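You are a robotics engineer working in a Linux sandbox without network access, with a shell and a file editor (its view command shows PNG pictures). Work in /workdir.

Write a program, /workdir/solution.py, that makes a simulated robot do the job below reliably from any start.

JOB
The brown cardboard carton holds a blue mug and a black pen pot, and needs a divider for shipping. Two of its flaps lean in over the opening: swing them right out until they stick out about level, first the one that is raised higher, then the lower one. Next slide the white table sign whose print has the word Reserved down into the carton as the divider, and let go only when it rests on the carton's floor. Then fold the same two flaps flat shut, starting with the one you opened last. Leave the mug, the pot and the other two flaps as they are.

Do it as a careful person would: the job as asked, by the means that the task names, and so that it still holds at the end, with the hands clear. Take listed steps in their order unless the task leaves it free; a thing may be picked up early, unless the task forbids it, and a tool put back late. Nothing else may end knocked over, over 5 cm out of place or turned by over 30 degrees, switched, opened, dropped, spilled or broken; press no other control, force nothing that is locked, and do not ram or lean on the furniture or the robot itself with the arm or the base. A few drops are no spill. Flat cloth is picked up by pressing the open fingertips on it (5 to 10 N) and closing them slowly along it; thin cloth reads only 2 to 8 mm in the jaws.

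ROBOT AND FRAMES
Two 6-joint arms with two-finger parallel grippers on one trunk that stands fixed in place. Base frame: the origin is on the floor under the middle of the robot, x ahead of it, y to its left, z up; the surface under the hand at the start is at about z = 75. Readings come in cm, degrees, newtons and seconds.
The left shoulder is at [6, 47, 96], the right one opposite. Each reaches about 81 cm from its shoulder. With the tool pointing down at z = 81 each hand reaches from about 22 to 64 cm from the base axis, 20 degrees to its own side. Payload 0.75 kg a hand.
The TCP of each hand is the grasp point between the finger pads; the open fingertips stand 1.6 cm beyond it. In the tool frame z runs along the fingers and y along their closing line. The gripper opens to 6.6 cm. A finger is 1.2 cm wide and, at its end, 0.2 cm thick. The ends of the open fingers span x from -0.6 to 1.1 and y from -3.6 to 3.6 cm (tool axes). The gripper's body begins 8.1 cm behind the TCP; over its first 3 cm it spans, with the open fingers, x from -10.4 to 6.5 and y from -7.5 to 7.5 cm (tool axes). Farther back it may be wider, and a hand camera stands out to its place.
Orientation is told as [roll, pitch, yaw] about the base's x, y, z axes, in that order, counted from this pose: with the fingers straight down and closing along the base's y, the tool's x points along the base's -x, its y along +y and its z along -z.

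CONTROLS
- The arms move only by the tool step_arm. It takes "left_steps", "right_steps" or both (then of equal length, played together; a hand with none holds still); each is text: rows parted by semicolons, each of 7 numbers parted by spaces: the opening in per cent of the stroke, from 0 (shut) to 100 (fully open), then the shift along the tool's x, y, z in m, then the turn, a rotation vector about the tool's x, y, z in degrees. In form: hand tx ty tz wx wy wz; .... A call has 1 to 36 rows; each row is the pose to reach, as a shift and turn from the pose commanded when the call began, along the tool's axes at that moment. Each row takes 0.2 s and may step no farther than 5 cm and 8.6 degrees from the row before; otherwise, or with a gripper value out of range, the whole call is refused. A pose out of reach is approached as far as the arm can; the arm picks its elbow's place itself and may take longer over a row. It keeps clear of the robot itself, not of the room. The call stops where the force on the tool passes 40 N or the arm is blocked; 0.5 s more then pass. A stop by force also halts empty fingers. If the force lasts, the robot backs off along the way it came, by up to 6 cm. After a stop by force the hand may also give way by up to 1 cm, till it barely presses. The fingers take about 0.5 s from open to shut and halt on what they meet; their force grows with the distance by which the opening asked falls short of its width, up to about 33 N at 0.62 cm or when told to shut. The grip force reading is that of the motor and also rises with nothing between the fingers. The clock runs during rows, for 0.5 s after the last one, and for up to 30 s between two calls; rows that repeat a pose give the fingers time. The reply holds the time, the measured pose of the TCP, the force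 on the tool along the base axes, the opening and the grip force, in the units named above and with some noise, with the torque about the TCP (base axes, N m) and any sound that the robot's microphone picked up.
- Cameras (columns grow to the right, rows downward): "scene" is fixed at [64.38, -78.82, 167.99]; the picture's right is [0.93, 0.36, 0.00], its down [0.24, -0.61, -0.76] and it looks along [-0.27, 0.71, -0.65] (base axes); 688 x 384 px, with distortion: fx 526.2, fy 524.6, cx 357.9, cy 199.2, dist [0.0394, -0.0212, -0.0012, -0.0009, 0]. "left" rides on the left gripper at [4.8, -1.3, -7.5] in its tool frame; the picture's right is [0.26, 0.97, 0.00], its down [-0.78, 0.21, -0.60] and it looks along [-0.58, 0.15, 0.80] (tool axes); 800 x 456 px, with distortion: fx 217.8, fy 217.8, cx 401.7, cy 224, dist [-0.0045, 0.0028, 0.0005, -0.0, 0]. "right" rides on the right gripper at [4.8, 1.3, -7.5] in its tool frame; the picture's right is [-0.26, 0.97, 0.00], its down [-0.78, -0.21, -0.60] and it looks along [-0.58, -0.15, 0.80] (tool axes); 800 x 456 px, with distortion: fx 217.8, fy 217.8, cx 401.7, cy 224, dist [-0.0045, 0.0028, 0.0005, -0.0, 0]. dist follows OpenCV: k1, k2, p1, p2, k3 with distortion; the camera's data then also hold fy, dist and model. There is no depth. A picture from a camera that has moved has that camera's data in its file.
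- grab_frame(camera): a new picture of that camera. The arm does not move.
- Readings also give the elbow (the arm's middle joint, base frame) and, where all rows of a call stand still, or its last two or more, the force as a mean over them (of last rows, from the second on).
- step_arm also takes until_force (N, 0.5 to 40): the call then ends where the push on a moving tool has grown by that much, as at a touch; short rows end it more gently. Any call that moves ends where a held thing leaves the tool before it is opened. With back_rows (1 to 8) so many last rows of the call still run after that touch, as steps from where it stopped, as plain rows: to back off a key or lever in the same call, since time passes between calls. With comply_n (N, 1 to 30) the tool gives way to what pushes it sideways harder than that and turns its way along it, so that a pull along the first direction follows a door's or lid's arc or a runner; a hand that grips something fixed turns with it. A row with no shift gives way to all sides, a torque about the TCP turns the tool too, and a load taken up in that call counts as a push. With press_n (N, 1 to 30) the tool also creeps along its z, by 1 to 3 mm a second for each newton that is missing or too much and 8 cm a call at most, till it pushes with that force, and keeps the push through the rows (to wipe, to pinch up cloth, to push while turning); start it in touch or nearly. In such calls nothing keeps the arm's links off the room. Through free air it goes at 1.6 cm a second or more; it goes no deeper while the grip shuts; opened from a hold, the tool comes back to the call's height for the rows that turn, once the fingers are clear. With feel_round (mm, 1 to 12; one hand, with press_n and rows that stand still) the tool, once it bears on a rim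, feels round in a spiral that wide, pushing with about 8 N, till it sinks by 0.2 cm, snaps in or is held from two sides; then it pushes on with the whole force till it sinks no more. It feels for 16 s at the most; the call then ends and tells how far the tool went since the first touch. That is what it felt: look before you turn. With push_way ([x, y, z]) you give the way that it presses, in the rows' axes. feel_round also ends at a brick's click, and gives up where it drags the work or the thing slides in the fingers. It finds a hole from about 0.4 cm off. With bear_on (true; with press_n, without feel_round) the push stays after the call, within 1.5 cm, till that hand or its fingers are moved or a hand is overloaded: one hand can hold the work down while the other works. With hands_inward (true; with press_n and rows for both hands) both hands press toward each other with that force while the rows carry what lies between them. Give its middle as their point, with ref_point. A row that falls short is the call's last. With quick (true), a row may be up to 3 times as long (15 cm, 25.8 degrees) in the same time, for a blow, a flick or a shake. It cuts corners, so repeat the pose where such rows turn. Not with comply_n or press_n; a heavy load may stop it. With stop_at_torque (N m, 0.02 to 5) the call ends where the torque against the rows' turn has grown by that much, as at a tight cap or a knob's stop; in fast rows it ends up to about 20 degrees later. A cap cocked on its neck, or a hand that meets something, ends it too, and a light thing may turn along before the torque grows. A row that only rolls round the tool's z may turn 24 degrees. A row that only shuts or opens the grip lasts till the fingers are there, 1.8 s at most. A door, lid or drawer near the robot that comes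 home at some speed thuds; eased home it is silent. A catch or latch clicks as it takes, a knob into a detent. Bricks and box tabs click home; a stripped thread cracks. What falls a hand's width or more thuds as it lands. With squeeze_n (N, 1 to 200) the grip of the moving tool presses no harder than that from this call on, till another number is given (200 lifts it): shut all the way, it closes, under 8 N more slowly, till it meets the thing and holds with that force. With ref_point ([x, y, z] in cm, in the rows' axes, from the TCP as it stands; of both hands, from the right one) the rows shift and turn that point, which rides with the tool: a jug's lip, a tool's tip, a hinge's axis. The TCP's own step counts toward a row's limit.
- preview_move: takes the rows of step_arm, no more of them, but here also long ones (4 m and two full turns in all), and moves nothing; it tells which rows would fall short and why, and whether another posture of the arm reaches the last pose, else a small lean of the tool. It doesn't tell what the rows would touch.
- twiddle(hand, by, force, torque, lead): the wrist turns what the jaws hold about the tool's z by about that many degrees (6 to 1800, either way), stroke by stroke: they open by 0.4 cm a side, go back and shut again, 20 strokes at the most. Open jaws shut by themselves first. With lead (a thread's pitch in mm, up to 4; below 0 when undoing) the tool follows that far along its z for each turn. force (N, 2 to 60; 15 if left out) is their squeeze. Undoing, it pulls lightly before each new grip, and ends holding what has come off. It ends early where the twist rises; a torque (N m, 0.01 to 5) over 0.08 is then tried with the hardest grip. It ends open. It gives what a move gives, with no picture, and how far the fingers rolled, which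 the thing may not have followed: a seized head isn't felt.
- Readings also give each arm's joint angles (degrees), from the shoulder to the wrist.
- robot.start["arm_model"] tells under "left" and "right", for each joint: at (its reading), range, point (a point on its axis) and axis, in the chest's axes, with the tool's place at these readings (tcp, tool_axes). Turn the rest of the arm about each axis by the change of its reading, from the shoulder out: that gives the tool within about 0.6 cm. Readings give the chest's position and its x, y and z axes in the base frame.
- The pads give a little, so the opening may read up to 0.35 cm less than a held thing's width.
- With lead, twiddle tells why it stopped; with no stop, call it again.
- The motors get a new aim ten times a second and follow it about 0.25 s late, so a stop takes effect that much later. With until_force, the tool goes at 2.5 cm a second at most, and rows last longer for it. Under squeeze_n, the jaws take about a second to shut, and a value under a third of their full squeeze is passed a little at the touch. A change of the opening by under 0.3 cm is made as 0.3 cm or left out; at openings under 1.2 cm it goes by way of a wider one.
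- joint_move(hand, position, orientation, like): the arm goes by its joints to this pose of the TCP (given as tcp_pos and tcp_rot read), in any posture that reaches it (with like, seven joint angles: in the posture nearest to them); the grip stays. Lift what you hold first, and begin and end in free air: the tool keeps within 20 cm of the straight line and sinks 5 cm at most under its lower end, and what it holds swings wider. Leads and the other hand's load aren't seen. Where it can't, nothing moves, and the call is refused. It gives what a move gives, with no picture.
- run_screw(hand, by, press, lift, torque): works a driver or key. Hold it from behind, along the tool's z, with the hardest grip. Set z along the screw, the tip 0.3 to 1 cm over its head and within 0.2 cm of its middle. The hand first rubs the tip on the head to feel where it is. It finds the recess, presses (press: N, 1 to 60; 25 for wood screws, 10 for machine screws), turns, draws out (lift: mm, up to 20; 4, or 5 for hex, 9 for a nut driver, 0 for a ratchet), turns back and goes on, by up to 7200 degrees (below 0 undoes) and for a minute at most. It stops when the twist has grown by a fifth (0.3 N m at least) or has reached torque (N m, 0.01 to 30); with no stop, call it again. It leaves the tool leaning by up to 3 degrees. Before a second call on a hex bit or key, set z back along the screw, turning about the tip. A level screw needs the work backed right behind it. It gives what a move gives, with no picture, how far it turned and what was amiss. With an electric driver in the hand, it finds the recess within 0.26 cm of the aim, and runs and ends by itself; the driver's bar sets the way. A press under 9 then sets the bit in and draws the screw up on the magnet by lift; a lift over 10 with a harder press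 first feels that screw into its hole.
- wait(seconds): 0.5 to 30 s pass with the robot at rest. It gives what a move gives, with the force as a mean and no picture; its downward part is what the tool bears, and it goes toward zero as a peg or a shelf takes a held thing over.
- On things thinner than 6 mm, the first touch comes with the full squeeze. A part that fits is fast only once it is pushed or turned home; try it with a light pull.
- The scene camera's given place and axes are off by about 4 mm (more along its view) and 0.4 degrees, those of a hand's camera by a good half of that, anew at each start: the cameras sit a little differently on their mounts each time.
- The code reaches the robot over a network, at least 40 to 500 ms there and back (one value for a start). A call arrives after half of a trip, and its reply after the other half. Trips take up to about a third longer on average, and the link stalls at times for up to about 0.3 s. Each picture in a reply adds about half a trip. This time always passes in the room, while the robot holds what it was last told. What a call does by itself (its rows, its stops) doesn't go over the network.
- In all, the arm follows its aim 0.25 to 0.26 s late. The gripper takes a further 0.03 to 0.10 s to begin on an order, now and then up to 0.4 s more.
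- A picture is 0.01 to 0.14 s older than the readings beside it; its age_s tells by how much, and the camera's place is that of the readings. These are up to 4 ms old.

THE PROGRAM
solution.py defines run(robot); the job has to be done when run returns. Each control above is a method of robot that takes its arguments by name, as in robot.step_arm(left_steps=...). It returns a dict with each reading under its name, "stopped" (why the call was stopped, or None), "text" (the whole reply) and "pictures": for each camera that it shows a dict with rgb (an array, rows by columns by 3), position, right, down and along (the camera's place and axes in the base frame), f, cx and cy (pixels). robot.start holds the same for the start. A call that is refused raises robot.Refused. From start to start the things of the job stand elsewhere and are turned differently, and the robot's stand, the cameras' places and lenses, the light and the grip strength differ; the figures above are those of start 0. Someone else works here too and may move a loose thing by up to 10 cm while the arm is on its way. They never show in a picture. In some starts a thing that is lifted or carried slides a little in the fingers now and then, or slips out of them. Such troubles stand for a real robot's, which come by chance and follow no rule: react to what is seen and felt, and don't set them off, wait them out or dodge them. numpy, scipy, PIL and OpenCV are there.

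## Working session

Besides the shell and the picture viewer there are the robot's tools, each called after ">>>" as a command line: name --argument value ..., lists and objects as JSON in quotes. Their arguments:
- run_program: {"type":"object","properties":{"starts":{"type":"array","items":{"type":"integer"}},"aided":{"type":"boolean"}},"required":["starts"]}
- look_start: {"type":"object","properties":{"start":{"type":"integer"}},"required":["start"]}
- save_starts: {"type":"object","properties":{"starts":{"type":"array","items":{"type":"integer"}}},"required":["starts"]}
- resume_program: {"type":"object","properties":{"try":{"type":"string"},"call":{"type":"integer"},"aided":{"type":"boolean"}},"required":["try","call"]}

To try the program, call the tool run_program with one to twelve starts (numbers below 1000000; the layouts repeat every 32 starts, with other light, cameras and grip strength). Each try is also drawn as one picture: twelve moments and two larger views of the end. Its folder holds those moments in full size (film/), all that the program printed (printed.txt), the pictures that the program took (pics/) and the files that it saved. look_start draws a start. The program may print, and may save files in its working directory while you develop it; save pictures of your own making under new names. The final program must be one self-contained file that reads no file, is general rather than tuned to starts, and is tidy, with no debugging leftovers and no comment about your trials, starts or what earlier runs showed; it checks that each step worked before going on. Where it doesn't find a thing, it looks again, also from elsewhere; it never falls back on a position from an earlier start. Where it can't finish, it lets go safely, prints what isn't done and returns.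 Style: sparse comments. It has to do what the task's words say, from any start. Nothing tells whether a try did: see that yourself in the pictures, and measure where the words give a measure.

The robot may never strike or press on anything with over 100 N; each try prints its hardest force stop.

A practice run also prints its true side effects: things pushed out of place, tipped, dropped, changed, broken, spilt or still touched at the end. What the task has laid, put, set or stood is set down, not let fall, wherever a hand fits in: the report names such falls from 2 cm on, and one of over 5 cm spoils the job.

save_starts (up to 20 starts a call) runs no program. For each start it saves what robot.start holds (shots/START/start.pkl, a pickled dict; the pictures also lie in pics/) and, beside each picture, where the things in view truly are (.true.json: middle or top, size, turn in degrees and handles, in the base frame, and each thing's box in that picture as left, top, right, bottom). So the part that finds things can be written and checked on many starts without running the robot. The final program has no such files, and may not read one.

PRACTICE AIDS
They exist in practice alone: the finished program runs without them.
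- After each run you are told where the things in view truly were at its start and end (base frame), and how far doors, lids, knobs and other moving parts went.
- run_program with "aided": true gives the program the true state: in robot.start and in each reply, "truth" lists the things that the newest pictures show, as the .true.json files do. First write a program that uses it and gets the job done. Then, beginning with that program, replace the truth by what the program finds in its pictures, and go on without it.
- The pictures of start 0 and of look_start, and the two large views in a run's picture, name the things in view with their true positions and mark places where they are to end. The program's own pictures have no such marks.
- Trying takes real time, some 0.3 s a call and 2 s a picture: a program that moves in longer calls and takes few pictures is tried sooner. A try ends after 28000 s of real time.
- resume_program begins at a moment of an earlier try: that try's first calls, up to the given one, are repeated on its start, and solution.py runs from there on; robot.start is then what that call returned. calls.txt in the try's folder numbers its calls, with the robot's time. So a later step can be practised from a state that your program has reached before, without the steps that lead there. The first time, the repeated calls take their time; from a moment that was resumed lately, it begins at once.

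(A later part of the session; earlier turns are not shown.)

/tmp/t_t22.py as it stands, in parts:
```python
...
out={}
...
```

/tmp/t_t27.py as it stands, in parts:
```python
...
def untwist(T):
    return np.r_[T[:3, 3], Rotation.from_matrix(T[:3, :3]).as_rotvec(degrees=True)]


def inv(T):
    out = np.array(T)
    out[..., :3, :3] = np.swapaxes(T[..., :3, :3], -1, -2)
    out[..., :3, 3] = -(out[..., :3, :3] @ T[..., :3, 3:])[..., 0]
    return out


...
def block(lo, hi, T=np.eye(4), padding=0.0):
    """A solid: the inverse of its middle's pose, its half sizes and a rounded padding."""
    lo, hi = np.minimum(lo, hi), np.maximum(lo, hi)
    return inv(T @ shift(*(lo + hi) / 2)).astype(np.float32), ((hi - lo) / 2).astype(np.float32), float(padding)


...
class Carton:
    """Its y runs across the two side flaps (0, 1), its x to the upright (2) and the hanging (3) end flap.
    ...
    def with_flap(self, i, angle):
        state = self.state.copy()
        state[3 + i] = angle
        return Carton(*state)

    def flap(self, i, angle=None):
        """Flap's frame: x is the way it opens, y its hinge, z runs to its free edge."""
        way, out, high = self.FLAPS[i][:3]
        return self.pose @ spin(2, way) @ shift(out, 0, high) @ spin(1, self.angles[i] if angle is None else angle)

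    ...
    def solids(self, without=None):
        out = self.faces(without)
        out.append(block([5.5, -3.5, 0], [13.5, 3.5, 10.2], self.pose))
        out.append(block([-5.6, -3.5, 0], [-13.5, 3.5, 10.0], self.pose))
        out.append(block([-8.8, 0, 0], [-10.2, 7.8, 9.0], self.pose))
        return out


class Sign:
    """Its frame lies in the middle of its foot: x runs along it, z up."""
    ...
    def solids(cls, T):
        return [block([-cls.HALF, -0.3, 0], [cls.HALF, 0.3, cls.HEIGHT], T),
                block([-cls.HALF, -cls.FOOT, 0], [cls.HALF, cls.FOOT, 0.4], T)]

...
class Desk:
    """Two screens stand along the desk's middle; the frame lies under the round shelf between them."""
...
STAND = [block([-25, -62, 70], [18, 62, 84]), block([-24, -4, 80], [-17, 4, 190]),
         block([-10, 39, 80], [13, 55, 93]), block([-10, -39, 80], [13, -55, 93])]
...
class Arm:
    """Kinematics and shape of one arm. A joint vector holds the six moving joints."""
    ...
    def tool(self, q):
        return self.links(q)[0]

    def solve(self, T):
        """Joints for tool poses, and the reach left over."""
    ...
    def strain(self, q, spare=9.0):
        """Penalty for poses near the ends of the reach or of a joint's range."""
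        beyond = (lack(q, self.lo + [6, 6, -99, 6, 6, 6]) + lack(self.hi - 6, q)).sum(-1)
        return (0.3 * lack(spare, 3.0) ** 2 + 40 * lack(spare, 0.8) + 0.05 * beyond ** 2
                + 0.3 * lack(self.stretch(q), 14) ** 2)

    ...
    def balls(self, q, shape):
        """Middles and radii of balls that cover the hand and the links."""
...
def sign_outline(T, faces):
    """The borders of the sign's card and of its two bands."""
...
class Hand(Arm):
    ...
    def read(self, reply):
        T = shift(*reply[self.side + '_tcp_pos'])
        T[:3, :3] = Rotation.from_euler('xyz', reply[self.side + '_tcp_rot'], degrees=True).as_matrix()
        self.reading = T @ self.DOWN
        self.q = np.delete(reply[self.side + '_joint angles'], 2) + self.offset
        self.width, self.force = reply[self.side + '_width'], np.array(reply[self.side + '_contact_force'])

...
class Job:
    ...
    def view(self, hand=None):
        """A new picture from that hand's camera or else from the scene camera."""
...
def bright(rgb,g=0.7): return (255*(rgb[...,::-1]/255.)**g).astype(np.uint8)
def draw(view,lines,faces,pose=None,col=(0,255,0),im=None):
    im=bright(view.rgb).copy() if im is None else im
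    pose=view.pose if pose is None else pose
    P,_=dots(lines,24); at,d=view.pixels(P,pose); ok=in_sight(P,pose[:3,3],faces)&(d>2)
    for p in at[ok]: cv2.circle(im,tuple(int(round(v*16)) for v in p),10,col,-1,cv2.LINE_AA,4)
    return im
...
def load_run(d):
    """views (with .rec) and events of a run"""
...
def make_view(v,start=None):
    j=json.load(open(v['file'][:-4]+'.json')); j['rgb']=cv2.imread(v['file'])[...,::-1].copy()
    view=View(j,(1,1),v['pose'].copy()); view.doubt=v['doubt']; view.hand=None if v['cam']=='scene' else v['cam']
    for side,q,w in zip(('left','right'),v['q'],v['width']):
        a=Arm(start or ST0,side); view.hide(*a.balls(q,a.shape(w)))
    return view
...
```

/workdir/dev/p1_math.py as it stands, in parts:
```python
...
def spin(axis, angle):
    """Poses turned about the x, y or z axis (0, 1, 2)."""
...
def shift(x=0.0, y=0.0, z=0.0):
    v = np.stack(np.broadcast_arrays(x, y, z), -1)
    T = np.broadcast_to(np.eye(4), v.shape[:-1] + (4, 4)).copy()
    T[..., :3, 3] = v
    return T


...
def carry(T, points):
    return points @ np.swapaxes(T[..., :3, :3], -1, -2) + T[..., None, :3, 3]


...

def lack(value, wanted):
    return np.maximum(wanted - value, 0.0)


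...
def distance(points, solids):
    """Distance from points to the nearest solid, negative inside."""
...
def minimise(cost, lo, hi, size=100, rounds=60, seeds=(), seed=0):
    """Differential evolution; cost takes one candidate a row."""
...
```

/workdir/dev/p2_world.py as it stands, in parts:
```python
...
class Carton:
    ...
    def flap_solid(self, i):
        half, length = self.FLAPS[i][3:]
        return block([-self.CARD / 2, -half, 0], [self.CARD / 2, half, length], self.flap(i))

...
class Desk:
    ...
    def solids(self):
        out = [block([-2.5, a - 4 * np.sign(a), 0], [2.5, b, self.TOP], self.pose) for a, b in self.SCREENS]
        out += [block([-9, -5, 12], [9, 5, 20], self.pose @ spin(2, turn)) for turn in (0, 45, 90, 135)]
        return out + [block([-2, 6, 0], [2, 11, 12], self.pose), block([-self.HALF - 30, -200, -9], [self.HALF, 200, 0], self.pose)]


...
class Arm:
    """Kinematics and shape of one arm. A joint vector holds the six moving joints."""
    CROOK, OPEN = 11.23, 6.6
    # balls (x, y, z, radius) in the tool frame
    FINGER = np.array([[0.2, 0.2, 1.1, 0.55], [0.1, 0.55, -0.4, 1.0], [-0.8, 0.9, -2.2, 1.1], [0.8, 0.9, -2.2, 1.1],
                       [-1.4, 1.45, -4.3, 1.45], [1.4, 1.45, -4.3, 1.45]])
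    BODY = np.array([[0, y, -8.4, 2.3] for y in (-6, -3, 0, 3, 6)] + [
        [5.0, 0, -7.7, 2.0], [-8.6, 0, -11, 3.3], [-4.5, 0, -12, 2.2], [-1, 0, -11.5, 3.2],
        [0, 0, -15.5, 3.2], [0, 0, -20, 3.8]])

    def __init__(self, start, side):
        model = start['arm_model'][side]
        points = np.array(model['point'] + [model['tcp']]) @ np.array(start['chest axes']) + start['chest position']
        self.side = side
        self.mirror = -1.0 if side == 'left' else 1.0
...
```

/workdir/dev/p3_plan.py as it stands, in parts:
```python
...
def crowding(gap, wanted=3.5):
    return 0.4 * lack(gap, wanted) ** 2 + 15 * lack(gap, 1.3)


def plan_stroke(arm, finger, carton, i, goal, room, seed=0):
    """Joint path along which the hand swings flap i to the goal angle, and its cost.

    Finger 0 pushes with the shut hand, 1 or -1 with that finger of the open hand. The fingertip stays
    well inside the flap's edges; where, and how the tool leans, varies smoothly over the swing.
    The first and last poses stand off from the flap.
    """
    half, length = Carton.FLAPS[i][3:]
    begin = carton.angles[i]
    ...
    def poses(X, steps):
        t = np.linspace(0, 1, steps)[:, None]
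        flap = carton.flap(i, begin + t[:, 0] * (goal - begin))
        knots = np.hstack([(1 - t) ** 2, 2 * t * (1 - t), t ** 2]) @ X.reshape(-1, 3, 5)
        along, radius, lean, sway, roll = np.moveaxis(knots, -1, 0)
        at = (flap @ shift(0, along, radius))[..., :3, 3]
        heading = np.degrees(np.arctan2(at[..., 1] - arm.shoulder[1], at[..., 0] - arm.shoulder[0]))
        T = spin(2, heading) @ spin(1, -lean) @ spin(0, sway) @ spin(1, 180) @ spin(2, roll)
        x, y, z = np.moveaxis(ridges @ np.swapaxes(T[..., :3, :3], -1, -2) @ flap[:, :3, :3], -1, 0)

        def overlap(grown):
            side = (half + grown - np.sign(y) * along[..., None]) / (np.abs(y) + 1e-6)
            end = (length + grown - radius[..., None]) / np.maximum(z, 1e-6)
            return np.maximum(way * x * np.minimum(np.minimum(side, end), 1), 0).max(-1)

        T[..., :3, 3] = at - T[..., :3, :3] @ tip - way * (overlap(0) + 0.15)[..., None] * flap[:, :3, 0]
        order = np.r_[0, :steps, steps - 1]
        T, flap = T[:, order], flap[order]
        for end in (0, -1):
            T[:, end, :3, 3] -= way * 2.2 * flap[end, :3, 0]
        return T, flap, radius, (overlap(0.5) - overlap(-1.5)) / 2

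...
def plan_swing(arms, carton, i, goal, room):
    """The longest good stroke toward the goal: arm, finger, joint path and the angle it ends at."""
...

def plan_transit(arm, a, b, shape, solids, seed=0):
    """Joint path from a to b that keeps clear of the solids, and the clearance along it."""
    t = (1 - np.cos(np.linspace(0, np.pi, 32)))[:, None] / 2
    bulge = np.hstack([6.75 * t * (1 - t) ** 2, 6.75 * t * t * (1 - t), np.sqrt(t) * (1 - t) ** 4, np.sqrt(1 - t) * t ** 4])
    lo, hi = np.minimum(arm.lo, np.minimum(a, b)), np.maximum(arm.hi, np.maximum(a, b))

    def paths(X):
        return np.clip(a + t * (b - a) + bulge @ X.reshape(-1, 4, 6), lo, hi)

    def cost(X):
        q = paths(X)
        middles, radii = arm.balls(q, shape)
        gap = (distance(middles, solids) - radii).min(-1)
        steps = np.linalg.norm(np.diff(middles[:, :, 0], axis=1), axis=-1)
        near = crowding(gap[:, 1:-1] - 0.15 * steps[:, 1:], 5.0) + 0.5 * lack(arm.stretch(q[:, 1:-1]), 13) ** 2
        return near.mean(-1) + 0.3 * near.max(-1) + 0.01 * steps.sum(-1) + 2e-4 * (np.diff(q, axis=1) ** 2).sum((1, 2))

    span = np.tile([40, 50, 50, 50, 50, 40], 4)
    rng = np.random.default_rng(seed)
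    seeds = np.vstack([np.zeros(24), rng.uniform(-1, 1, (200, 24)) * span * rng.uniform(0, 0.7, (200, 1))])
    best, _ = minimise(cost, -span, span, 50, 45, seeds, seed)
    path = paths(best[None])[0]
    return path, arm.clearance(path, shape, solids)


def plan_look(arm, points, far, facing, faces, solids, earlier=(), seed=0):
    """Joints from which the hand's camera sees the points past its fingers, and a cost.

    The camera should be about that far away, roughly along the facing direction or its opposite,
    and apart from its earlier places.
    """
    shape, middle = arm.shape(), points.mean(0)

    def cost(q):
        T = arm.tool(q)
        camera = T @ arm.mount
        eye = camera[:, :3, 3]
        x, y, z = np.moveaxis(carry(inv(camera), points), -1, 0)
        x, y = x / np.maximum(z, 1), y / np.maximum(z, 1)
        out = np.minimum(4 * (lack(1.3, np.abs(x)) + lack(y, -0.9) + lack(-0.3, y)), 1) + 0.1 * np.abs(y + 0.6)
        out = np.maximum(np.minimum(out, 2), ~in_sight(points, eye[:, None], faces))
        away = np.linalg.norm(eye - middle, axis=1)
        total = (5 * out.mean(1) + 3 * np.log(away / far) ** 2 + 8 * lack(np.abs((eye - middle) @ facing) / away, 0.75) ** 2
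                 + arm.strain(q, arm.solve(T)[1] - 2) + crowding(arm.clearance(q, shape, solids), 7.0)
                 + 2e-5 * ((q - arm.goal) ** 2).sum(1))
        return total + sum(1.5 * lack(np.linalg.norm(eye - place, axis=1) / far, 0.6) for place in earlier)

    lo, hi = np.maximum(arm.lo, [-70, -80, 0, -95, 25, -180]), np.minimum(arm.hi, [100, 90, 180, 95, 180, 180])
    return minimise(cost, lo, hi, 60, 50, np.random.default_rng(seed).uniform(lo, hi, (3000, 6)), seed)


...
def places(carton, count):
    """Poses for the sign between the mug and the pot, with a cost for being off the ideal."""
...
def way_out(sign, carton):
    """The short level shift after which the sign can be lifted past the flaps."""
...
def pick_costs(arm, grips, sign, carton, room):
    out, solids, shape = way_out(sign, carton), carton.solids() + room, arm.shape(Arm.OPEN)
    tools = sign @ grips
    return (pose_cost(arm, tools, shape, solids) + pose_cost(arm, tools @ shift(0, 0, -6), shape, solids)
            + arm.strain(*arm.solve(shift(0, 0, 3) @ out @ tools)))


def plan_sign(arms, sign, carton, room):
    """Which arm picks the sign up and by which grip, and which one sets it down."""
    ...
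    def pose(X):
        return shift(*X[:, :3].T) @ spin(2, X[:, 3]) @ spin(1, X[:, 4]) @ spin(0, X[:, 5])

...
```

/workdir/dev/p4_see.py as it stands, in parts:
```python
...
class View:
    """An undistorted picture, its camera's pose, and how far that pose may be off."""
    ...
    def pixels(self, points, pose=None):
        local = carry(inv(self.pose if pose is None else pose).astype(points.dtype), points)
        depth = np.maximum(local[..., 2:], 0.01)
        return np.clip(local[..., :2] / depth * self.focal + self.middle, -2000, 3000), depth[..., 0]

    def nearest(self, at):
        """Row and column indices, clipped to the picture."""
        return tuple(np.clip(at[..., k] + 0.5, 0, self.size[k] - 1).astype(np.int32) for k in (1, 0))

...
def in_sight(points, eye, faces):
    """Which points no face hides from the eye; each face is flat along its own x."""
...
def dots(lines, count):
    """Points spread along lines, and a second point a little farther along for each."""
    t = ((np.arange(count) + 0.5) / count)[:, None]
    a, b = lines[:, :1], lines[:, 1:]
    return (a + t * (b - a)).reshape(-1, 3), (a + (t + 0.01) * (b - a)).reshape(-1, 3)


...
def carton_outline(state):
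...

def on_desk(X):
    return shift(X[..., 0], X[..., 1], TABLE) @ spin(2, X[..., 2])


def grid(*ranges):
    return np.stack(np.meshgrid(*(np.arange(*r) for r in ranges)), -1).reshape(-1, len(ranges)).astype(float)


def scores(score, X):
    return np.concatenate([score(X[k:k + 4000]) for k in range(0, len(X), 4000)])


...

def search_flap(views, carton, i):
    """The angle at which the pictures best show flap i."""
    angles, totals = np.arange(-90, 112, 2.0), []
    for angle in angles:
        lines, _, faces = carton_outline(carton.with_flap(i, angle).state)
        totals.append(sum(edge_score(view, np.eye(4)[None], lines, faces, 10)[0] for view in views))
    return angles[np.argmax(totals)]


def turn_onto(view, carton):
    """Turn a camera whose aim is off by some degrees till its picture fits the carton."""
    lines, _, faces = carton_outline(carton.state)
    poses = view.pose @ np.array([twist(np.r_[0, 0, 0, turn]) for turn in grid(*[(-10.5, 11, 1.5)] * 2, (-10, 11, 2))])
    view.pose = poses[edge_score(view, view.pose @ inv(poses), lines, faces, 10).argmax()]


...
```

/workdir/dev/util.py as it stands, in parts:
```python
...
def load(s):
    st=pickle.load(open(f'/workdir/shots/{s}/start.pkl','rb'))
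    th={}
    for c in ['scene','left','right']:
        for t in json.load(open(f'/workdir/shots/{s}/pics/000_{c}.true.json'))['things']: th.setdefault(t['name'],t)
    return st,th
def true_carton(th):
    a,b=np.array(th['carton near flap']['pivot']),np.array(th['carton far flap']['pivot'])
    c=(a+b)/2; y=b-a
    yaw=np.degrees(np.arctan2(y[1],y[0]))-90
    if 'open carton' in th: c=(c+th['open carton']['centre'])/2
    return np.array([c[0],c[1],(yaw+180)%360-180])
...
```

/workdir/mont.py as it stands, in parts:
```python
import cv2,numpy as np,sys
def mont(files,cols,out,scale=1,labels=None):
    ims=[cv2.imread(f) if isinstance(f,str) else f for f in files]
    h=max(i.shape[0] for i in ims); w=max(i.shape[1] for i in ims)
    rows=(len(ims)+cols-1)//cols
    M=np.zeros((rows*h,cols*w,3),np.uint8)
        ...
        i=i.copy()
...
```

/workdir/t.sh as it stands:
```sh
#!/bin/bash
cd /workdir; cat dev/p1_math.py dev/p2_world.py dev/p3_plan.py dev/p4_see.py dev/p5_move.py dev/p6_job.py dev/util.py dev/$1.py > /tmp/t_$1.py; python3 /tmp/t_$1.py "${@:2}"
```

View /workdir/pics/x.png

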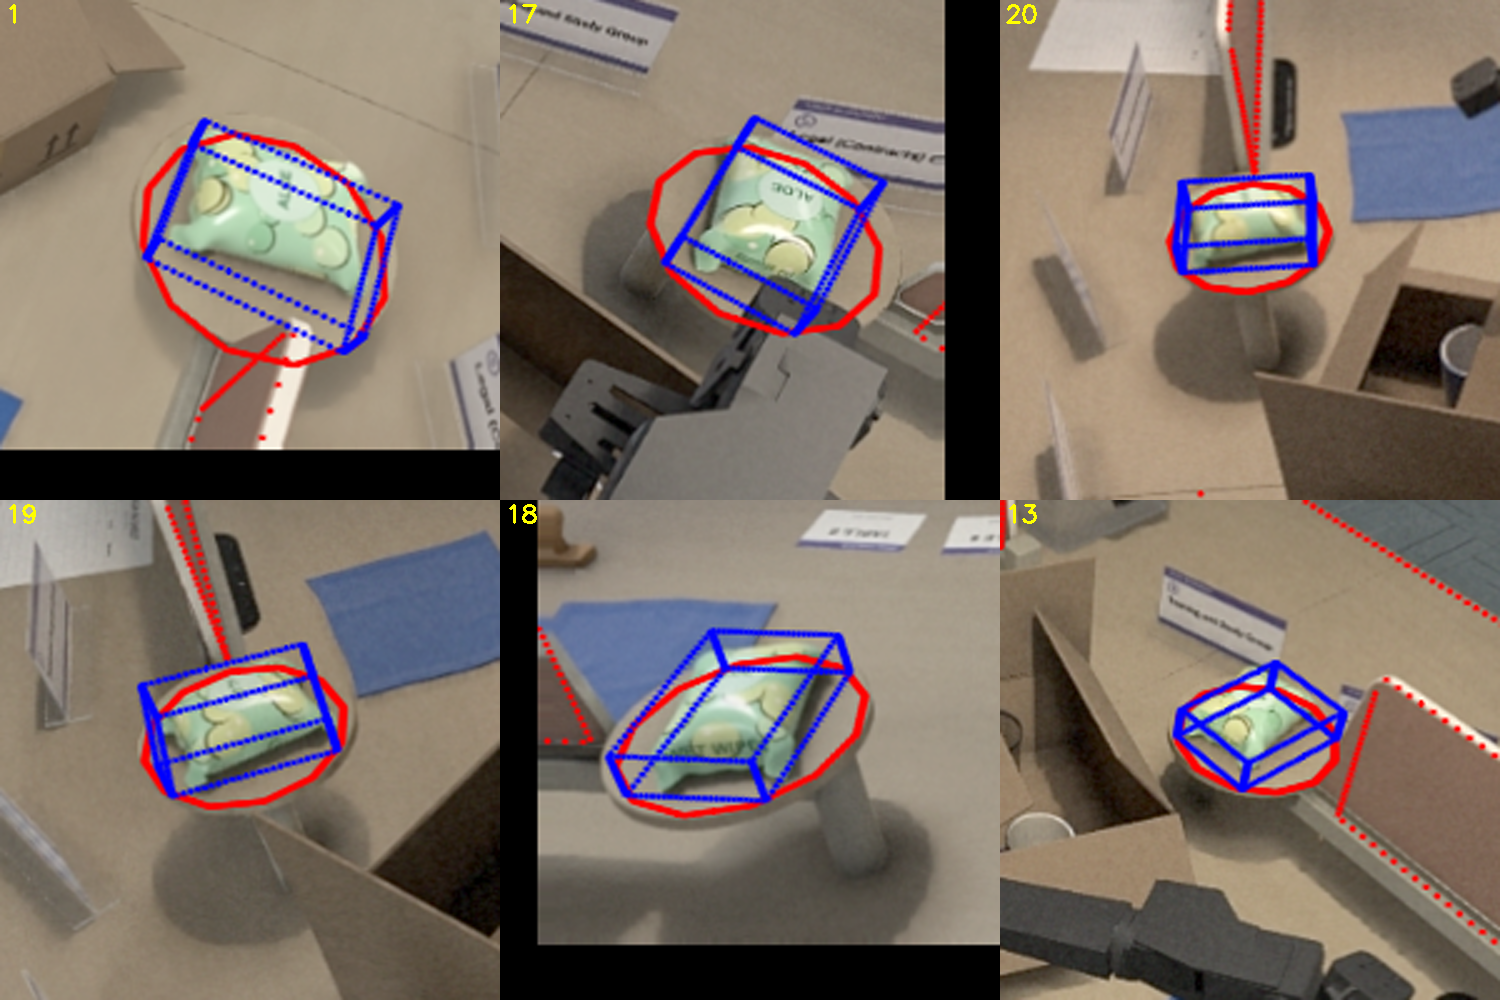

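```bash
cd /workdir && python3 - <<'P'
s=open('dev/p3_plan.py').read()
s=s.replace('''def plan_stroke(arm''','''def leaning(arm, at, lean, sway, roll):
    """Tool attitudes at these places, counted from straight down as seen from the shoulder."""
    heading = np.degrees(np.arctan2(at[..., 1] - arm.shoulder[1], at[..., 0] - arm.shoulder[0]))
    return spin(2, heading) @ spin(1, -lean) @ spin(0, sway) @ spin(1, 180) @ spin(2, roll)


def plan_stroke(arm''',1)
s=s.replace('''        heading = np.degrees(np.arctan2(at[..., 1] - arm.shoulder[1], at[..., 0] - arm.shoulder[0]))
        T = spin(2, heading) @ spin(1, -lean) @ spin(0, sway) @ spin(1, 180) @ spin(2, roll)
        x, y, z''','''        T = leaning(arm, at, lean, sway, roll)
        x, y, z''',1)
s=s.replace('''def plan_transit(''','''def room_needed(carton, goal, room, sign):
    """The least shift along the carton's y after which both flaps swing out freely."""
    face = grid((0, 1), (-13.9, 14, 13.9 / 5), (4.7, 13.8, 3))
    swept = np.vstack([carry(carton.flap(i, np.linspace(0, goal + 5, 9)), face) for i in (0, 1)]).reshape(-1, 3)
    fars = np.arange(-14, 14.1, 0.5)
    moves = fars[:, None, None] * carton.pose[:3, 1]
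    flaps = distance(swept + moves, room).min(1)
    body = distance(carry(sign, Sign.BALLS[:, :3]) - moves, carton.solids()).min(1)
    cost = 0.1 * np.abs(fars) + (fars != 0) + 3 * lack(flaps, 1.2) + 20 * lack(body, min(body[fars == 0][0], 2.0))
    return fars[cost.argmin()]


def plan_push(arm, carton, far, room):
    """Joint path along which the shut hand slides the carton along its y by a wall, and its cost."""
    i = int(far < 0)
    wall, shape = carton.flap(i, 0), arm.shape()
    faces, fingers = carton.faces(), 2 * len(Arm.FINGER)
    travel = np.r_[-2, np.linspace(0, abs(far), 5), abs(far) - 2]

    def poses(X):
        at = (wall @ shift(*X[:, :3].T))[:, :3, 3]
        T = leaning(arm, at, *X[:, 3:].T)
        T[:, :3, 3] = at - 1.6 * T[:, :3, 2]
        return shift(*-travel * wall[:3, :1]) @ T[:, None]

    def cost(X):
        q, spare = arm.solve(poses(X))
        middles, radii = arm.balls(q, shape)
        touch = (distance(middles[:, 1, :fingers], [faces[4 + i]]) - radii[:fingers]).min(-1)
        rest = distance(middles[:, 1], faces[:4]) - radii
        each = arm.strain(q, spare) + crowding((distance(middles, room) - radii).min(-1), 2.5)
        return (each.max(-1) + 30 * (touch + 0.1) ** 2 + 4 * lack(rest[:, :fingers].min(-1), 0.8) ** 2
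                + crowding(rest[:, fingers:].min(-1)) + (X[:, 1] / 4) ** 2 + 0.5 * (X[:, 2] + 3.5) ** 2)

    lo, hi = [0, -10, -5, -45, -60, -180], [6, 10, -1.8, 90, 60, 180]
    best, least = minimise(cost, lo, hi, 80, 60, np.random.default_rng(0).uniform(lo, hi, (1500, 6)))
    return arm.solve(poses(best[None])[0])[0], least


def plan_transit(''',1)
s=s.replace('''def plan_look(arm, points, far, facing, faces, solids, earlier=(), seed=0):
    """Joints from which the hand's camera sees the points past its fingers, and a cost.

    The camera should be about that far away, roughly along the facing direction or its opposite,
    and apart from its earlier places.
    """''','''def plan_look(arm, points, far, normal, slant, faces, solids, earlier=(), seed=0):
    """Joints from which the hand's camera sees the points past its fingers, and a cost.

    The camera should be about that far away, within a range of angles from a surface's normal,
    and apart from its earlier places.
    """''')
s=s.replace('''        total = (5 * out.mean(1) + 3 * np.log(away / far) ** 2 + 8 * lack(np.abs((eye - middle) @ facing) / away, 0.75) ** 2
''','''        angle = np.degrees(np.arccos(np.abs((eye - middle) @ normal) / away))
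        total = (5 * out.mean(1) + 3 * np.log(away / far) ** 2 + ((angle - np.clip(angle, *slant)) / 22) ** 2
''')
open('dev/p3_plan.py','w').write(s)

s=open('dev/p4_see.py').read()
a=s.index('def search_flap('); b=s.index('def turn_onto(')
s=s[:a]+'''def outline_score(view, lines, faces, count=10):
    """Like edge_score for one pose, but lines that fall together in the picture share their worth."""
    points, ahead = dots(lines, count)
    seen = in_sight(points, view.pose[:3, 3], faces)
    at = view.pixels(points[seen])[0]
    run = view.pixels(ahead[seen])[0] - at
    length, way = np.hypot(*run.T) * 100 / count + 1e-6, np.arctan2(run[:, 1], run[:, 0])
    x, y = np.moveaxis(at[:, None] - at, -1, 0)
    along, across = x * np.cos(way) + y * np.sin(way), x * np.sin(way) - y * np.cos(way)
    together = lack(np.abs(along) / length, 1) * np.exp(-(across / 5) ** 2) * np.cos(way[:, None] - way) ** 12
    edges = view.edges()[(np.round(way * View.WAYS / np.pi).astype(int) % View.WAYS,) + view.nearest(at)]
    return (edges * np.minimum(length, 16) * (1 + 1 / together.sum(1))).sum() / 2


def search_flap(views, carton, i, lo, hi):
    """The angle between lo and hi at which the pictures best show flap i, and its lead over other angles."""
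    angles, totals = np.arange(max(lo, -90), hi, 2.0), []
    for angle in angles:
        lines, _, faces = carton_outline(carton.with_flap(i, angle).state)
        totals.append(sum(outline_score(view, lines, faces) for view in views))
    best = angles[np.argmax(totals)]
    return best, max(totals) - np.max(totals, where=np.abs(angles - best) > 12, initial=0)


'''+s[b:]
a=s.index('def grid('); b=s.index('def scores(')
g=s[a:b]; s=s[:a]+s[b:]
a=s.index('def on_desk('); b=s.index('def scores(')
g2=s[a:b]; s=s[:a]+s[b:]
open('dev/p4_see.py','w').write(s)
s=open('dev/p1_math.py').read()
s=s.replace('def lack(',g2+g+'def lack(')
open('dev/p1_math.py','w').write(s)
P
cat > dev/t28.py <<'P'
np.set_printoptions(linewidth=200, precision=1, suppress=True)
import time
desks=pickle.load(open('dev/desks.pkl','rb')); desks[24]=np.array([80.,-36.,0]); desks[25]=np.array([90.,-30.,0])
def true_sign(th):
    g=th['table sign']; return on_desk(np.array([*g['centre'][:2],g['yaw']]))
def real_sign(s):
    for c in ['scene','left','right']:
        for t in json.load(open(f'/workdir/shots/{s}/pics/000_{c}.true.json'))['things']:
            if t['name']=='table sign' and t['centre'][0]<desks[s][0]: return on_desk(np.array([*t['centre'][:2],t['yaw']]))
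def layout(s):
    st,th=load(s); return st,[Arm(st,'left'),Arm(st,'right')],Carton(*true_carton(th),-35,-60,3,128),Desk(*desks[s]),real_sign(s)
P
cat dev/t28.py >> dev/util.py
cat > dev/t28.py <<'P'
for s in range(32):
    st,arms,C,D,S=layout(s); room=STAND+D.solids()
    if S is None: print(s,'no sign'); S=on_desk(np.array([50,60,0.]))
    far=room_needed(C,95,room,S)
    if far:
        r=[plan_push(a,C,far,room+Sign.solids(S))[1] for a in arms]
        C2=Carton(*(C.pose@shift(y=far))[:2,3],C.state[2],-90,-90,3,128)
        r2=[plan_push(a,C2,-far,room)[1] for a in arms]
        print(s,far,np.array(r),np.array(r2),C.state[:3],C2.state[:3],S[:2,3])
P
time ./t.sh t28
```

```text
1 -8.0 [1666.7    2.7] [0. 0.] [  49.8  -17.5 -120.7] [  42.9  -13.4 -120.7] [52.6 21.8]
10 8.5 [ 0.7 10. ] [128.2   0. ] [ 54.3 -12.8 150.6] [ 50.1 -20.2 150.6] [29.  19.8]
13 11.0 [646.1  25.2] [0. 0.] [ 49.6 -17.9  71.7] [ 39.2 -14.4  71.7] [39.9 30.5]
17 8.5 [3849.9   34.5] [6.6 0. ] [ 51.4 -33.2  82.6] [ 43.  -32.1  82.6] [43.4 11.4]
18 -3.0 [15.7 39.6] [3.3 0. ] [ 50.4 -17.5 -67. ] [ 47.6 -18.7 -67. ] [46.7 25.1]
19 4.5 [2849.1    2.5] [0.  1.9] [58.8 -8.7 35. ] [56.2 -5.  35. ] [43.7 23.8]
20 9.0 [796.8  37.2] [0. 0.] [ 52.2 -15.7  70.8] [ 43.7 -12.7  70.8] [37.2 17.6]
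24 7.0 [3751.2   14.8] [26.5  2. ] [ 48.8 -38.5  89.6] [ 41.8 -38.5  89.6] [35.4 14.7]
26 4.0 [318.2   4.7] [0. 0.] [ 47.2 -15.   66.5] [ 43.5 -13.4  66.5] [34.7 28.4]
27 2.0 [6866.8    0.8] [0. 0.] [ 58.  -16.1  35. ] [ 56.9 -14.5  35. ] [54.4 27.5]
30 -1.5 [749.   3.] [0.9 0. ] [ 44.9 -28.4 -98. ] [ 43.4 -28.2 -98. ] [49.6 14.4]
real	0m11.172s
user	0m16.981s
sys	0m0.383s
```

```bash
cd /workdir && cat > dev/t29.py <<'P'
for s in (13,17,20,24,18,8):
    st,arms,C,D,S=layout(s); room=STAND+D.solids()
    far=room_needed(C,95,room,S if s!=8 else on_desk(np.array([50,60,0.])))
    a=arms[1]; q,c=plan_push(a,C,far,room+Sign.solids(S)); i=int(far<0)
    T=a.tool(q[1]); m,r=a.balls(q,a.shape()); W=inv(C.flap(i,0))@T
    d=distance(m,room)-r; f=distance(m[1],C.faces()[:4])-r
    print(s,far,'cost %.1f'%c,'tcp',W[:3,3],'z',W[:3,2],'spare',a.solve(a.tool(q))[1][:2],'room',d[0].min(),d[0].argmin(),d[1].min(),'flap',f[:12].min(),f[12:].min(),'shelf in wall frame',(inv(C.flap(i,0))@D.pose)[:2,3], 'sign',(inv(C.pose)@S)[:2,3],untwist(inv(C.pose)@S)[5])
P
time ./t.sh t29
```

```text
13 11.0 cost 25.2 tcp [  1.7 -11.4  -1.4] z [-0.2  0.9 -0.4] spare [5.2 7.2] room 0.4791109800338744 9 1.6873574256896973 flap -0.10861999988555904 2.3524238586425783 shelf in wall frame [14.1 -5.8] sign [42.9 24.4] -88.69153172110529
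17 8.5 cost 34.5 tcp [-0.6 -0.5 -2.9] z [ 0.6  0.  -0.8] spare [10.3 12.1] room 4.746554374694824 17 6.370841026306152 flap -0.5120864629745483 0.03438405990600568 shelf in wall frame [15.1 -8.8] sign [43.2 13.7] 127.4227829856117
20 9.0 cost 37.2 tcp [-0.6  0.2 -2.9] z [ 0.6  0.2 -0.7] spare [5.8 7.1] room 7.993758201599121 29 8.402347564697266 flap -0.47345883846282955 -0.07945096492767334 shelf in wall frame [ 14.4 -17.2] sign [26.5 25.1] 0.19546760005286093
24 7.0 cost 14.8 tcp [  3.5 -10.9  -1.1] z [ 0.3  0.6 -0.7] spare [1.7 3.6] room 4.478874206542969 17 6.47882080078125 flap -0.30894238948822017 1.358578395843506 shelf in wall frame [16.8  2.7] sign [53.1 13.8] 89.40066325579218
18 -3.0 cost 39.6 tcp [-0.9 -2.4 -1. ] z [ 0.5  0.1 -0.8] spare [2.6 4.5] room 6.077120018005371 18 8.064505767822265 flap -1.035043340921402 0.012135219573974787 shelf in wall frame [ -4.2 -47.6] sign [-40.7  13.2] 178.01128319791937
8 -10.0 cost 2.0 tcp [ 1.3 -6.4 -3.6] z [-0.4  0.9  0. ] spare [12.9 14.7] room 1.6821166992187502 16 1.6821166992187502 flap 1.2935970306396485 2.771971416473389 shelf in wall frame [15. -0.] sign [-23.2 -26. ] 98.00000000000001
real	0m3.226s
user	0m4.219s
sys	0m0.164s
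```

```bash
cd /workdir && python3 - <<'P'
s=open('dev/p3_plan.py').read()
a=s.index('def plan_push('); b=s.index('def plan_transit(')
s=s[:a]+'''def plan_push(arm, carton, far, room):
    """Joint path along which the shut hand slides the carton along its y by a wall, and its cost."""
    wall, shape, fingers = carton.flap(int(far < 0), 0), arm.shape(), 2 * len(Arm.FINGER)
    box = [block([0.15, -Carton.HALF_X, 0], [-2 * Carton.HALF_Y, Carton.HALF_X, -Carton.HEIGHT], wall)]
    travel = np.r_[-1.5, np.linspace(0, abs(far), 5), abs(far) - 1.5]

    def poses(X):
        at = (wall @ shift(*X[:, :3].T))[:, :3, 3]
        T = leaning(arm, at, *X[:, 3:].T)
        T[:, :3, 3] = at - 1.6 * T[:, :3, 2]
        return shift(*-travel * wall[:3, :1]) @ T[:, None]

    def cost(X):
        q, spare = arm.solve(poses(X))
        middles, radii = arm.balls(q, shape)
        walls, flaps = (distance(middles[:, 1], solids) - radii for solids in (box, carton.faces()[:4]))
        each = arm.strain(q, spare) + crowding((distance(middles, room) - radii).min(-1), 2.5)
        return (each.max(-1) + 30 * np.abs(walls[:, :fingers].min(-1)) + crowding(flaps[:, :fingers].min(-1) + 1.0, 2.5)
                + crowding(np.minimum(walls, flaps)[:, fingers:].min(-1)) + (X[:, 1] / 7) ** 2 + 0.2 * (X[:, 2] + 5) ** 2)

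    lo, hi = [0, -11.5, -9, -45, -90, -180], [6, 11.5, -1.8, 100, 90, 180]
    best, least = minimise(cost, lo, hi, 120, 120, np.random.default_rng(0).uniform(lo, hi, (5000, 6)))
    return arm.solve(poses(best[None])[0])[0], least


'''+s[b:]
open('dev/p3_plan.py','w').write(s)
s=open('dev/p2_world.py').read()
s=s.replace("""        out += [block([-9, -5, 12], [9, 5, 20], self.pose @ spin(2, turn)) for turn in (0, 45, 90, 135)]
""","""        out += [block([-9.6, -3.9, 12], [9.6, 3.9, self.SHELF], self.pose @ spin(2, turn)) for turn in (0, 45, 90, 135)]
        out.append(block([-6, -4, 14], [6, 4, 17.5], self.pose, 1.5))
""")
open('dev/p2_world.py','w').write(s)
P
time ./t.sh t29; ./t.sh t28
```

```text
13 11.5 cost 6.9 tcp [  1.8 -12.8  -2.4] z [-0.2  0.8 -0.5] spare [5.5 7. ] room 1.3006264209747314 9 1.9321813583374023 flap 0.15361192226409903 3.0131651878356935 shelf in wall frame [14.1 -5.8] sign [42.9 24.4] -88.69153172110529
17 8.5 cost 16.4 tcp [  1.5 -11.7  -0.4] z [ 0.2  0.4 -0.9] spare [2.3 3.8] room 1.2994946479797362 3 2.4141488075256348 flap -0.2224441289901733 1.3004319190979006 shelf in wall frame [15.1 -8.8] sign [43.2 13.7] 127.4227829856117
20 10.0 cost 34.5 tcp [ 4.7 -2.7 -1.7] z [ 0.5  0.2 -0.8] spare [2.6 3.7] room 3.206414890289307 12 4.341782283782959 flap -0.025537085533142045 -0.18337411880493182 shelf in wall frame [ 14.4 -17.2] sign [26.5 25.1] 0.19546760005286093
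24 7.0 cost 10.3 tcp [  2.4 -12.2  -0.9] z [ 0.2  0.5 -0.8] spare [1.8 3.3] room 5.4397430419921875 17 6.939704895019531 flap 0.04140748977661124 1.9792134284973146 shelf in wall frame [16.8  2.7] sign [53.1 13.8] 89.40066325579218
18 -3.0 cost 53.5 tcp [ 3.5 -3.5 -0.7] z [ 0.7  0.  -0.7] spare [2.  3.5] room 4.83751220703125 18 6.336859893798828 flap -0.5859390020370483 -0.6236709356307983 shelf in wall frame [ -4.2 -47.6] sign [-40.7  13.2] 178.01128319791937
8 -10.0 cost 1.5 tcp [ 1.2 -9.  -3.7] z [-0.6  0.8 -0.1] spare [11.1 12.4] room 2.5132479667663574 17 2.7420074462890627 flap 1.7648168087005616 4.314330291748047 shelf in wall frame [15. -0.] sign [-23.2 -26. ] 98.00000000000001
1 -7.5 [567.    1.8] [0. 0.] [  49.8  -17.5 -120.7] [  43.4  -13.7 -120.7] [52.6 21.8]
10 8.5 [ 0.6 76.2] [85.6  0. ] [ 54.3 -12.8 150.6] [ 50.1 -20.2 150.6] [29.  19.8]
13 11.5 [395.3   6.9] [0.1 0.1] [ 49.6 -17.9  71.7] [ 38.7 -14.3  71.7] [39.9 30.5]
17 8.5 [834.5  16.4] [2.9 0.1] [ 51.4 -33.2  82.6] [ 43.  -32.1  82.6] [43.4 11.4]
18 -3.0 [ 9.5 53.5] [2.7 0. ] [ 50.4 -17.5 -67. ] [ 47.6 -18.7 -67. ] [46.7 25.1]
19 4.5 [727.9   1.2] [0.  1.7] [58.8 -8.7 35. ] [56.2 -5.  35. ] [43.7 23.8]
20 10.0 [419.5  34.5] [0.  0.1] [ 52.2 -15.7  70.8] [ 42.8 -12.4  70.8] [37.2 17.6]
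24 7.0 [889.   10.3] [13.2  0.5] [ 48.8 -38.5  89.6] [ 41.8 -38.5  89.6] [35.4 14.7]
26 4.0 [313.6   2.9] [0. 0.] [ 47.2 -15.   66.5] [ 43.5 -13.4  66.5] [34.7 28.4]
27 2.0 [981.    0.8] [0.  0.1] [ 58.  -16.1  35. ] [ 56.9 -14.5  35. ] [54.4 27.5]
30 -1.5 [376.4   2.6] [0.9 0.1] [ 44.9 -28.4 -98. ] [ 43.4 -28.2 -98. ] [49.6 14.4]
real	0m6.035s
user	0m7.874s
sys	0m0.270s
```

```bash
cd /workdir && python3 - <<'P'
s=open('dev/p3_plan.py').read()
a=s.index('def plan_push('); b=s.index('def plan_transit(')
s=s[:a]+'''def plan_push(arm, carton, far, by_edge, room):
    """Joint path along which the shut hand slides the carton along its y, and its cost.

    The hand pushes on the wall at the back, or squarely on the free edge of the leaning flap in front.
    """
    back, shape, fingers = int(far < 0), arm.shape(), 2 * len(Arm.FINGER)
    frame, others = carton.flap(back, 0), carton.faces()[:4]
    pushed = block([0.15, -Carton.HALF_X, 0], [-2 * Carton.HALF_Y, Carton.HALF_X, -Carton.HEIGHT], frame)
    if by_edge:
        frame = carton.flap(1 - back) @ shift(z=Carton.FLAPS[1 - back][4]) @ spin(1, 90) @ spin(2, 180)
        pushed, others = carton.flap_solid(1 - back), carton.solids(without=1 - back)
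    travel = np.r_[-1.5, np.linspace(0, abs(far), 5), abs(far) - 1.5] * np.sign(far)

    def poses(X):
        at = (frame @ shift(*X[:, :3].T))[:, :3, 3]
        T = leaning(arm, at, *X[:, 3:].T)
        T[:, :3, 3] = at - 1.6 * T[:, :3, 2]
        return shift(*travel * carton.pose[:3, 1:2]) @ T[:, None]

    def cost(X):
        T = poses(X)
        q, spare = arm.solve(T)
        middles, radii = arm.balls(q, shape)
        own, rest = (distance(middles[:, 1], solids) - radii for solids in ([pushed], others))
        total = (arm.strain(q, spare) + crowding((distance(middles, room) - radii).min(-1), 2.5)).max(-1)
        if by_edge:
            x, _, z = np.moveaxis(Arm.RIDGES @ np.swapaxes(T[:, 1, :3, :3], 1, 2) @ frame[:3, :3], -1, 0)
            total += (np.degrees(np.arctan2(x, z)).min(-1) / 8) ** 2
        return (total + 30 * np.abs(own[:, :fingers].min(-1)) + crowding(rest[:, :fingers].min(-1) + 1.0, 2.5)
                + crowding(np.minimum(own, rest)[:, fingers:].min(-1)) + (X[:, 1] / 6) ** 2 + 0.2 * (X[:, 2] + 4.5) ** 2)

    lo, hi = [-2, -11.5, -9, -45, -90, -180], [6, 11.5, -2.5, 100, 90, 180]
    best, least = minimise(cost, lo, hi, 120, 120, np.random.default_rng(0).uniform(lo, hi, (5000, 6)))
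    return arm.solve(poses(best[None])[0])[0], least


'''+s[b:]
open('dev/p3_plan.py','w').write(s)
s=open('dev/p2_world.py').read()
s=s.replace("""    BODY = np""","""    RIDGES = np.array([[x, y, -7.7] for x in (-2.8, 2.6) for y in (-2.6, 2.6)])   # of the shut fingers, from their tip
    BODY = np""")
open('dev/p2_world.py','w').write(s)
P
grep -n "ridges = " dev/p3_plan.py
cat > dev/t28.py <<'P'
for s in range(32):
    st,arms,C,D,S=layout(s); room=STAND+D.solids()
    far=room_needed(C,95,room,S if s!=8 else on_desk(np.array([50,60,0.])))
    if far:
        r=[plan_push(a,C,far,e,room+Sign.solids(S)) for e in (0,1) for a in arms]
        k=np.argmin([c for _,c in r]); T=inv(C.pose)@arms[k%2].tool(r[k][0][1])
        print(s,far,np.array([c for _,c in r]),T[:3,3],T[:3,2])
P
./t.sh t28
```

```text
26:    ridges = np.array([[x, y, -6.1] for x in (-2.8, 2.6) for y in ((0.4 * finger, 2.6 * finger) if finger else (-2.6, 2.6))])
1 -7.5 [491.7   2.2   5.    0. ] [ 0.7 -3.4 23.9] [-0.1  0.5 -0.9]
8 -10.0 [939.1   1.9  31.3   0. ] [-0.7 -3.5 24. ] [ 0.1  0.5 -0.9]
10 8.5 [ 0.6 76.8 27.3  0.1] [ 0.5  0.2 18.8] [-0.2 -0.2 -1. ]
13 11.5 [347.6   7.6  49.3   0.1] [ 0.   0.4 18.9] [ 0.1 -0.2 -1. ]
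17 8.5 [742.4  24.5 229.3   0.1] [-0.1  0.4 19. ] [-0.  -0.2 -1. ]
18 -3.0 [10.  68.3  1.8  0. ] [-0.1 -3.4 23.9] [-0.   0.5 -0.9]
19 4.5 [653.6   1.3  37.5   0.4] [-1.7  0.4 19. ] [ 0.4 -0.1 -0.9]
20 10.0 [360.3  34.1  44.9   0.2] [-0.7  0.3 18.9] [ 0.1 -0.2 -1. ]
24 7.0 [810.1  11.2 308.2   0.1] [-0.5  0.2 18.7] [-0.  -0.2 -1. ]
26 4.0 [253.6   3.4  27.6   0.2] [-0.1  0.4 19. ] [ 0.2 -0.2 -1. ]
27 2.0 [901.6   0.7 130.5   0.1] [-0.7  0.2 18.8] [ 0.2 -0.1 -1. ]
30 -1.5 [344.1   3.3   4.2   0. ] [ 0.1 -3.4 23.8] [ 0.1  0.5 -0.9]
```

```bash
cd /workdir && cat > dev/t30.py <<'P'
import time
for s in eval(sys.argv[1]):
    t0=time.time()
    st,arms,C,D,S=layout(s); room=STAND+D.solids()
    far=room_needed(C,95,room,S if s!=8 else on_desk(np.array([50,60,0.])))
    if s==8: S=shift(y=12)@S
    C=Carton(*(C.pose@shift(y=far))[:2,3],*C.state[2:]); out='%2d far %.1f'%(s,far)
    def swing(C,i,goal,solids):
        global out
        out+=' |'
        for _ in range(4):
            c,arm,f,path,end=plan_swing(arms,C,i,goal,solids)
            out+=' %s%d>%.0f:%.1f'%(arm.side[0],f,end,c); C=C.with_flap(i,end)
            if abs(end-goal)<1: break
        return C.with_flap(i,max(goal,-90))
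    C=swing(C,0,95,room+Sign.solids(S)); C=swing(C,1,95,room+Sign.solids(S))
    c,h,g,p,g2=plan_sign(arms,S,C,room)
    out+=' | SIGN %.1f %s%s pick %.1f out %.0f'%(c,h.side[0],p.side[0],pick_costs(h,g[None],S,C,room)[0],np.linalg.norm(way_out(S,C)[:3,3]))
    S2=C.pose@shift(z=0.4)@spin(2,90)
    C=swing(C,1,-91.5,room+Sign.solids(S2)); C=swing(C,0,-91.5,room+Sign.solids(S2))
    print(out,'[%.0fs]'%(time.time()-t0),flush=True)
P
export OMP_NUM_THREADS=1 OPENBLAS_NUM_THREADS=1
cat dev/p1_math.py dev/p2_world.py dev/p3_plan.py dev/p4_see.py dev/p5_move.py dev/p6_job.py dev/util.py dev/t30.py > /tmp/t30.py
(python3 /tmp/t30.py "range(0,32,2)" > /tmp/a.txt &  python3 /tmp/t30.py "range(1,32,2)" > /tmp/b.txt; wait); sort -n /tmp/a.txt /tmp/b.txt
```

```text
 0 far 0.0 | l0>95:0.3 | l0>43:2.1 r0>95:0.0 | SIGN 0.7 ll pick 0.0 out 14 | r0>-92:0.9 | l0>-92:1.0 [19s]
 1 far -7.5 | r0>95:0.0 | r0>95:0.3 | SIGN 6.8 lr pick 0.0 out 2 | r0>2:3.0 r0>-92:0.0 | l0>-92:0.8 [26s]
 2 far 0.0 | l0>95:0.0 | l0>95:0.1 | SIGN 9.9 lr pick 0.0 out 0 | l0>-92:0.6 | r1>-92:0.5 [8s]
 3 far 0.0 | r1>95:0.4 | r0>95:0.8 | SIGN 1.1 ll pick 0.0 out 0 | r0>-92:0.9 | l0>-92:1.1 [8s]
 4 far 0.0 | r0>95:0.1 | r1>95:0.3 | SIGN 1.4 ll pick 0.0 out 4 | r0>-92:0.9 | l0>-92:0.7 [9s]
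 5 far 0.0 | r0>95:0.0 | r0>95:0.1 | SIGN 6.8 lr pick 0.0 out 2 | r0>-92:1.0 | l0>-92:1.0 [7s]
 6 far 0.0 | r0>95:0.1 | l1>95:1.0 | SIGN 8.6 lr pick 0.0 out 8 | l0>-92:1.0 | r0>-92:1.0 [7s]
 7 far 0.0 | l0>95:0.0 | l0>95:0.1 | SIGN 8.1 lr pick 0.0 out 0 | l0>-92:0.7 | r1>-92:0.5 [8s]
 8 far -10.0 | r0>95:0.0 | r0>95:0.1 | SIGN 7.3 lr pick 0.0 out 0 | r1>-92:0.6 | l0>-92:0.8 [8s]
 9 far 0.0 | l0>95:0.4 | r-1>95:1.4 | SIGN 7.9 lr pick 0.6 out 4 | r0>-92:0.8 | l1>-92:1.0 [12s]
10 far 8.5 | r0>69:1.7 l0>95:0.0 | r1>95:0.4 | SIGN 6.8 lr pick 0.0 out 0 | r0>-92:1.0 | l1>-29:2.7 r0>-92:0.0 [25s]
11 far 0.0 | r0>69:1.7 r-1>95:2.0 | r1>95:0.4 | SIGN 6.8 lr pick 0.0 out 0 | r0>-92:0.7 | r-1>-92:49.1 [21s]
12 far 0.0 | r0>95:0.4 | l-1>95:0.8 | SIGN 9.0 lr pick 0.4 out 0 | l-1>-60:2.7 r0>-92:0.0 | r1>-92:0.5 [22s]
13 far 11.5 | r0>95:0.0 | r0>95:0.1 | SIGN 7.5 lr pick 0.0 out 0 | l1>2:3.6 r0>-92:0.0 | r0>-92:0.6 [25s]
14 far 0.0 | r0>69:2.1 l0>95:0.0 | r1>95:0.6 | SIGN 6.8 lr pick 0.0 out 0 | r0>-92:0.7 | l0>33:3.5 l-1>8:4.5 r-1>-92:1.2 [63s]
15 far 0.0 | r0>95:0.0 | r0>95:0.1 | SIGN 8.5 lr pick 0.0 out 8 | r0>-92:0.8 | r0>-92:0.7 [8s]
16 far 0.0 | r0>95:0.1 | r0>95:0.6 | SIGN 7.2 lr pick 0.0 out 8 | r0>-92:1.0 | l1>-92:0.9 [10s]
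17 far 8.5 | r0>95:0.2 | r0>95:0.2 | SIGN 4.2 rr pick 0.0 out 0 | r-1>-92:2.8 | r-1>-92:0.7 [22s]
18 far -3.0 | r0>95:0.3 | r0>95:1.2 | SIGN 6.8 lr pick 0.0 out 0 | l1>-92:1.3 | r-1>-92:0.7 [16s]
19 far 4.5 | r0>95:0.0 | r0>95:0.1 | SIGN 12.1 ll pick 0.0 out 14 | r0>-92:0.9 | r0>-92:0.7 [9s]
20 far 10.0 | r0>95:0.1 | r0>95:0.1 | SIGN 6.8 lr pick 0.0 out 2 | l1>-29:3.5 r0>-92:0.0 | r-1>-92:1.6 [30s]
21 far 0.0 | l0>95:0.1 | r1>95:0.3 | SIGN 0.3 ll pick 0.0 out 0 | r0>-29:2.9 r0>-92:0.0 | l0>-92:0.8 [24s]
22 far 0.0 | r0>95:0.1 | r0>69:1.7 r-1>95:0.7 | SIGN 4.2 rr pick 0.1 out 0 | r1>64:4.3 r-1>12:4.3 r-1>-92:1.1 | l0>-92:1.0 [67s]
23 far 0.0 | r0>95:0.1 | l1>95:0.6 | SIGN 4.7 ll pick 0.6 out 4 | l0>-92:1.0 | r0>-92:1.0 [7s]
24 far 7.0 | r0>95:0.1 | r0>95:0.3 | SIGN 7.2 lr pick 0.0 out 0 | r-1>-92:2.0 | r1>-92:1.4 [11s]
25 far 0.0 | r0>95:0.8 | l0>95:0.2 | SIGN 0.9 ll pick 0.0 out 0 | l1>-92:0.8 | l1>-92:1.5 [14s]
26 far 4.0 | r0>95:0.1 | r0>95:0.1 | SIGN 6.8 lr pick 0.0 out 0 | l1>-92:2.9 | r0>-92:0.6 [16s]
27 far 2.0 | r0>95:0.0 | r0>95:0.1 | SIGN 9.7 lr pick 0.0 out 0 | r0>-92:0.8 | r0>-92:0.6 [6s]
28 far 0.0 | l-1>95:0.7 | l0>-8:3.0 r0>95:0.0 | SIGN 0.9 ll pick 0.0 out 4 | r0>-92:1.0 | l0>-92:1.0 [28s]
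29 far 0.0 | r0>95:0.8 | r1>95:0.3 | SIGN 6.6 ll pick 0.0 out 6 | r0>-92:1.0 | l0>-92:1.1 [9s]
30 far -1.5 | r0>95:0.1 | r0>95:0.2 | SIGN 6.8 lr pick 0.0 out 0 | r1>33:3.5 r1>-92:1.9 | l1>-60:1.9 r0>-92:0.0 [30s]
31 far 0.0 | r0>95:0.1 | l1>95:1.1 | SIGN 6.8 lr pick 0.0 out 0 | l1>-92:2.1 | r0>-92:1.0 [16s]
```

```bash
cd /workdir && cat > dev/t31.py <<'P'
ims=[];lab=[]
for d in ('010_start0','010_start2','010_start4','010_start6'):
    V,E=load_run(d)
    g=[e for e in E if e['name']=='grasp'][0]['n']; sd=[e for e in E if e['name']=='set_down'][0]['n']
    a=[v for v in V if v['n']<g and v['cam']!='scene'][-1]; b=[v for v in V if v['n']>g][0]; c=[v for v in V if v['n']<sd][-1]
    for v in (a,b,c):
        view=make_view(v); im=bright(view.rgb).copy()
        if v is a: im=draw(view,sign_outline(v['sign'],[])[0][[0,1,6,7]],[],im=im)
        ims.append(im[:400,130:670]); lab.append(d[4:]+' %d'%v['n'])
mont(ims,3,'pics/x.png',1,lab)
P
./t.sh t31
```

```text
(no output)
```

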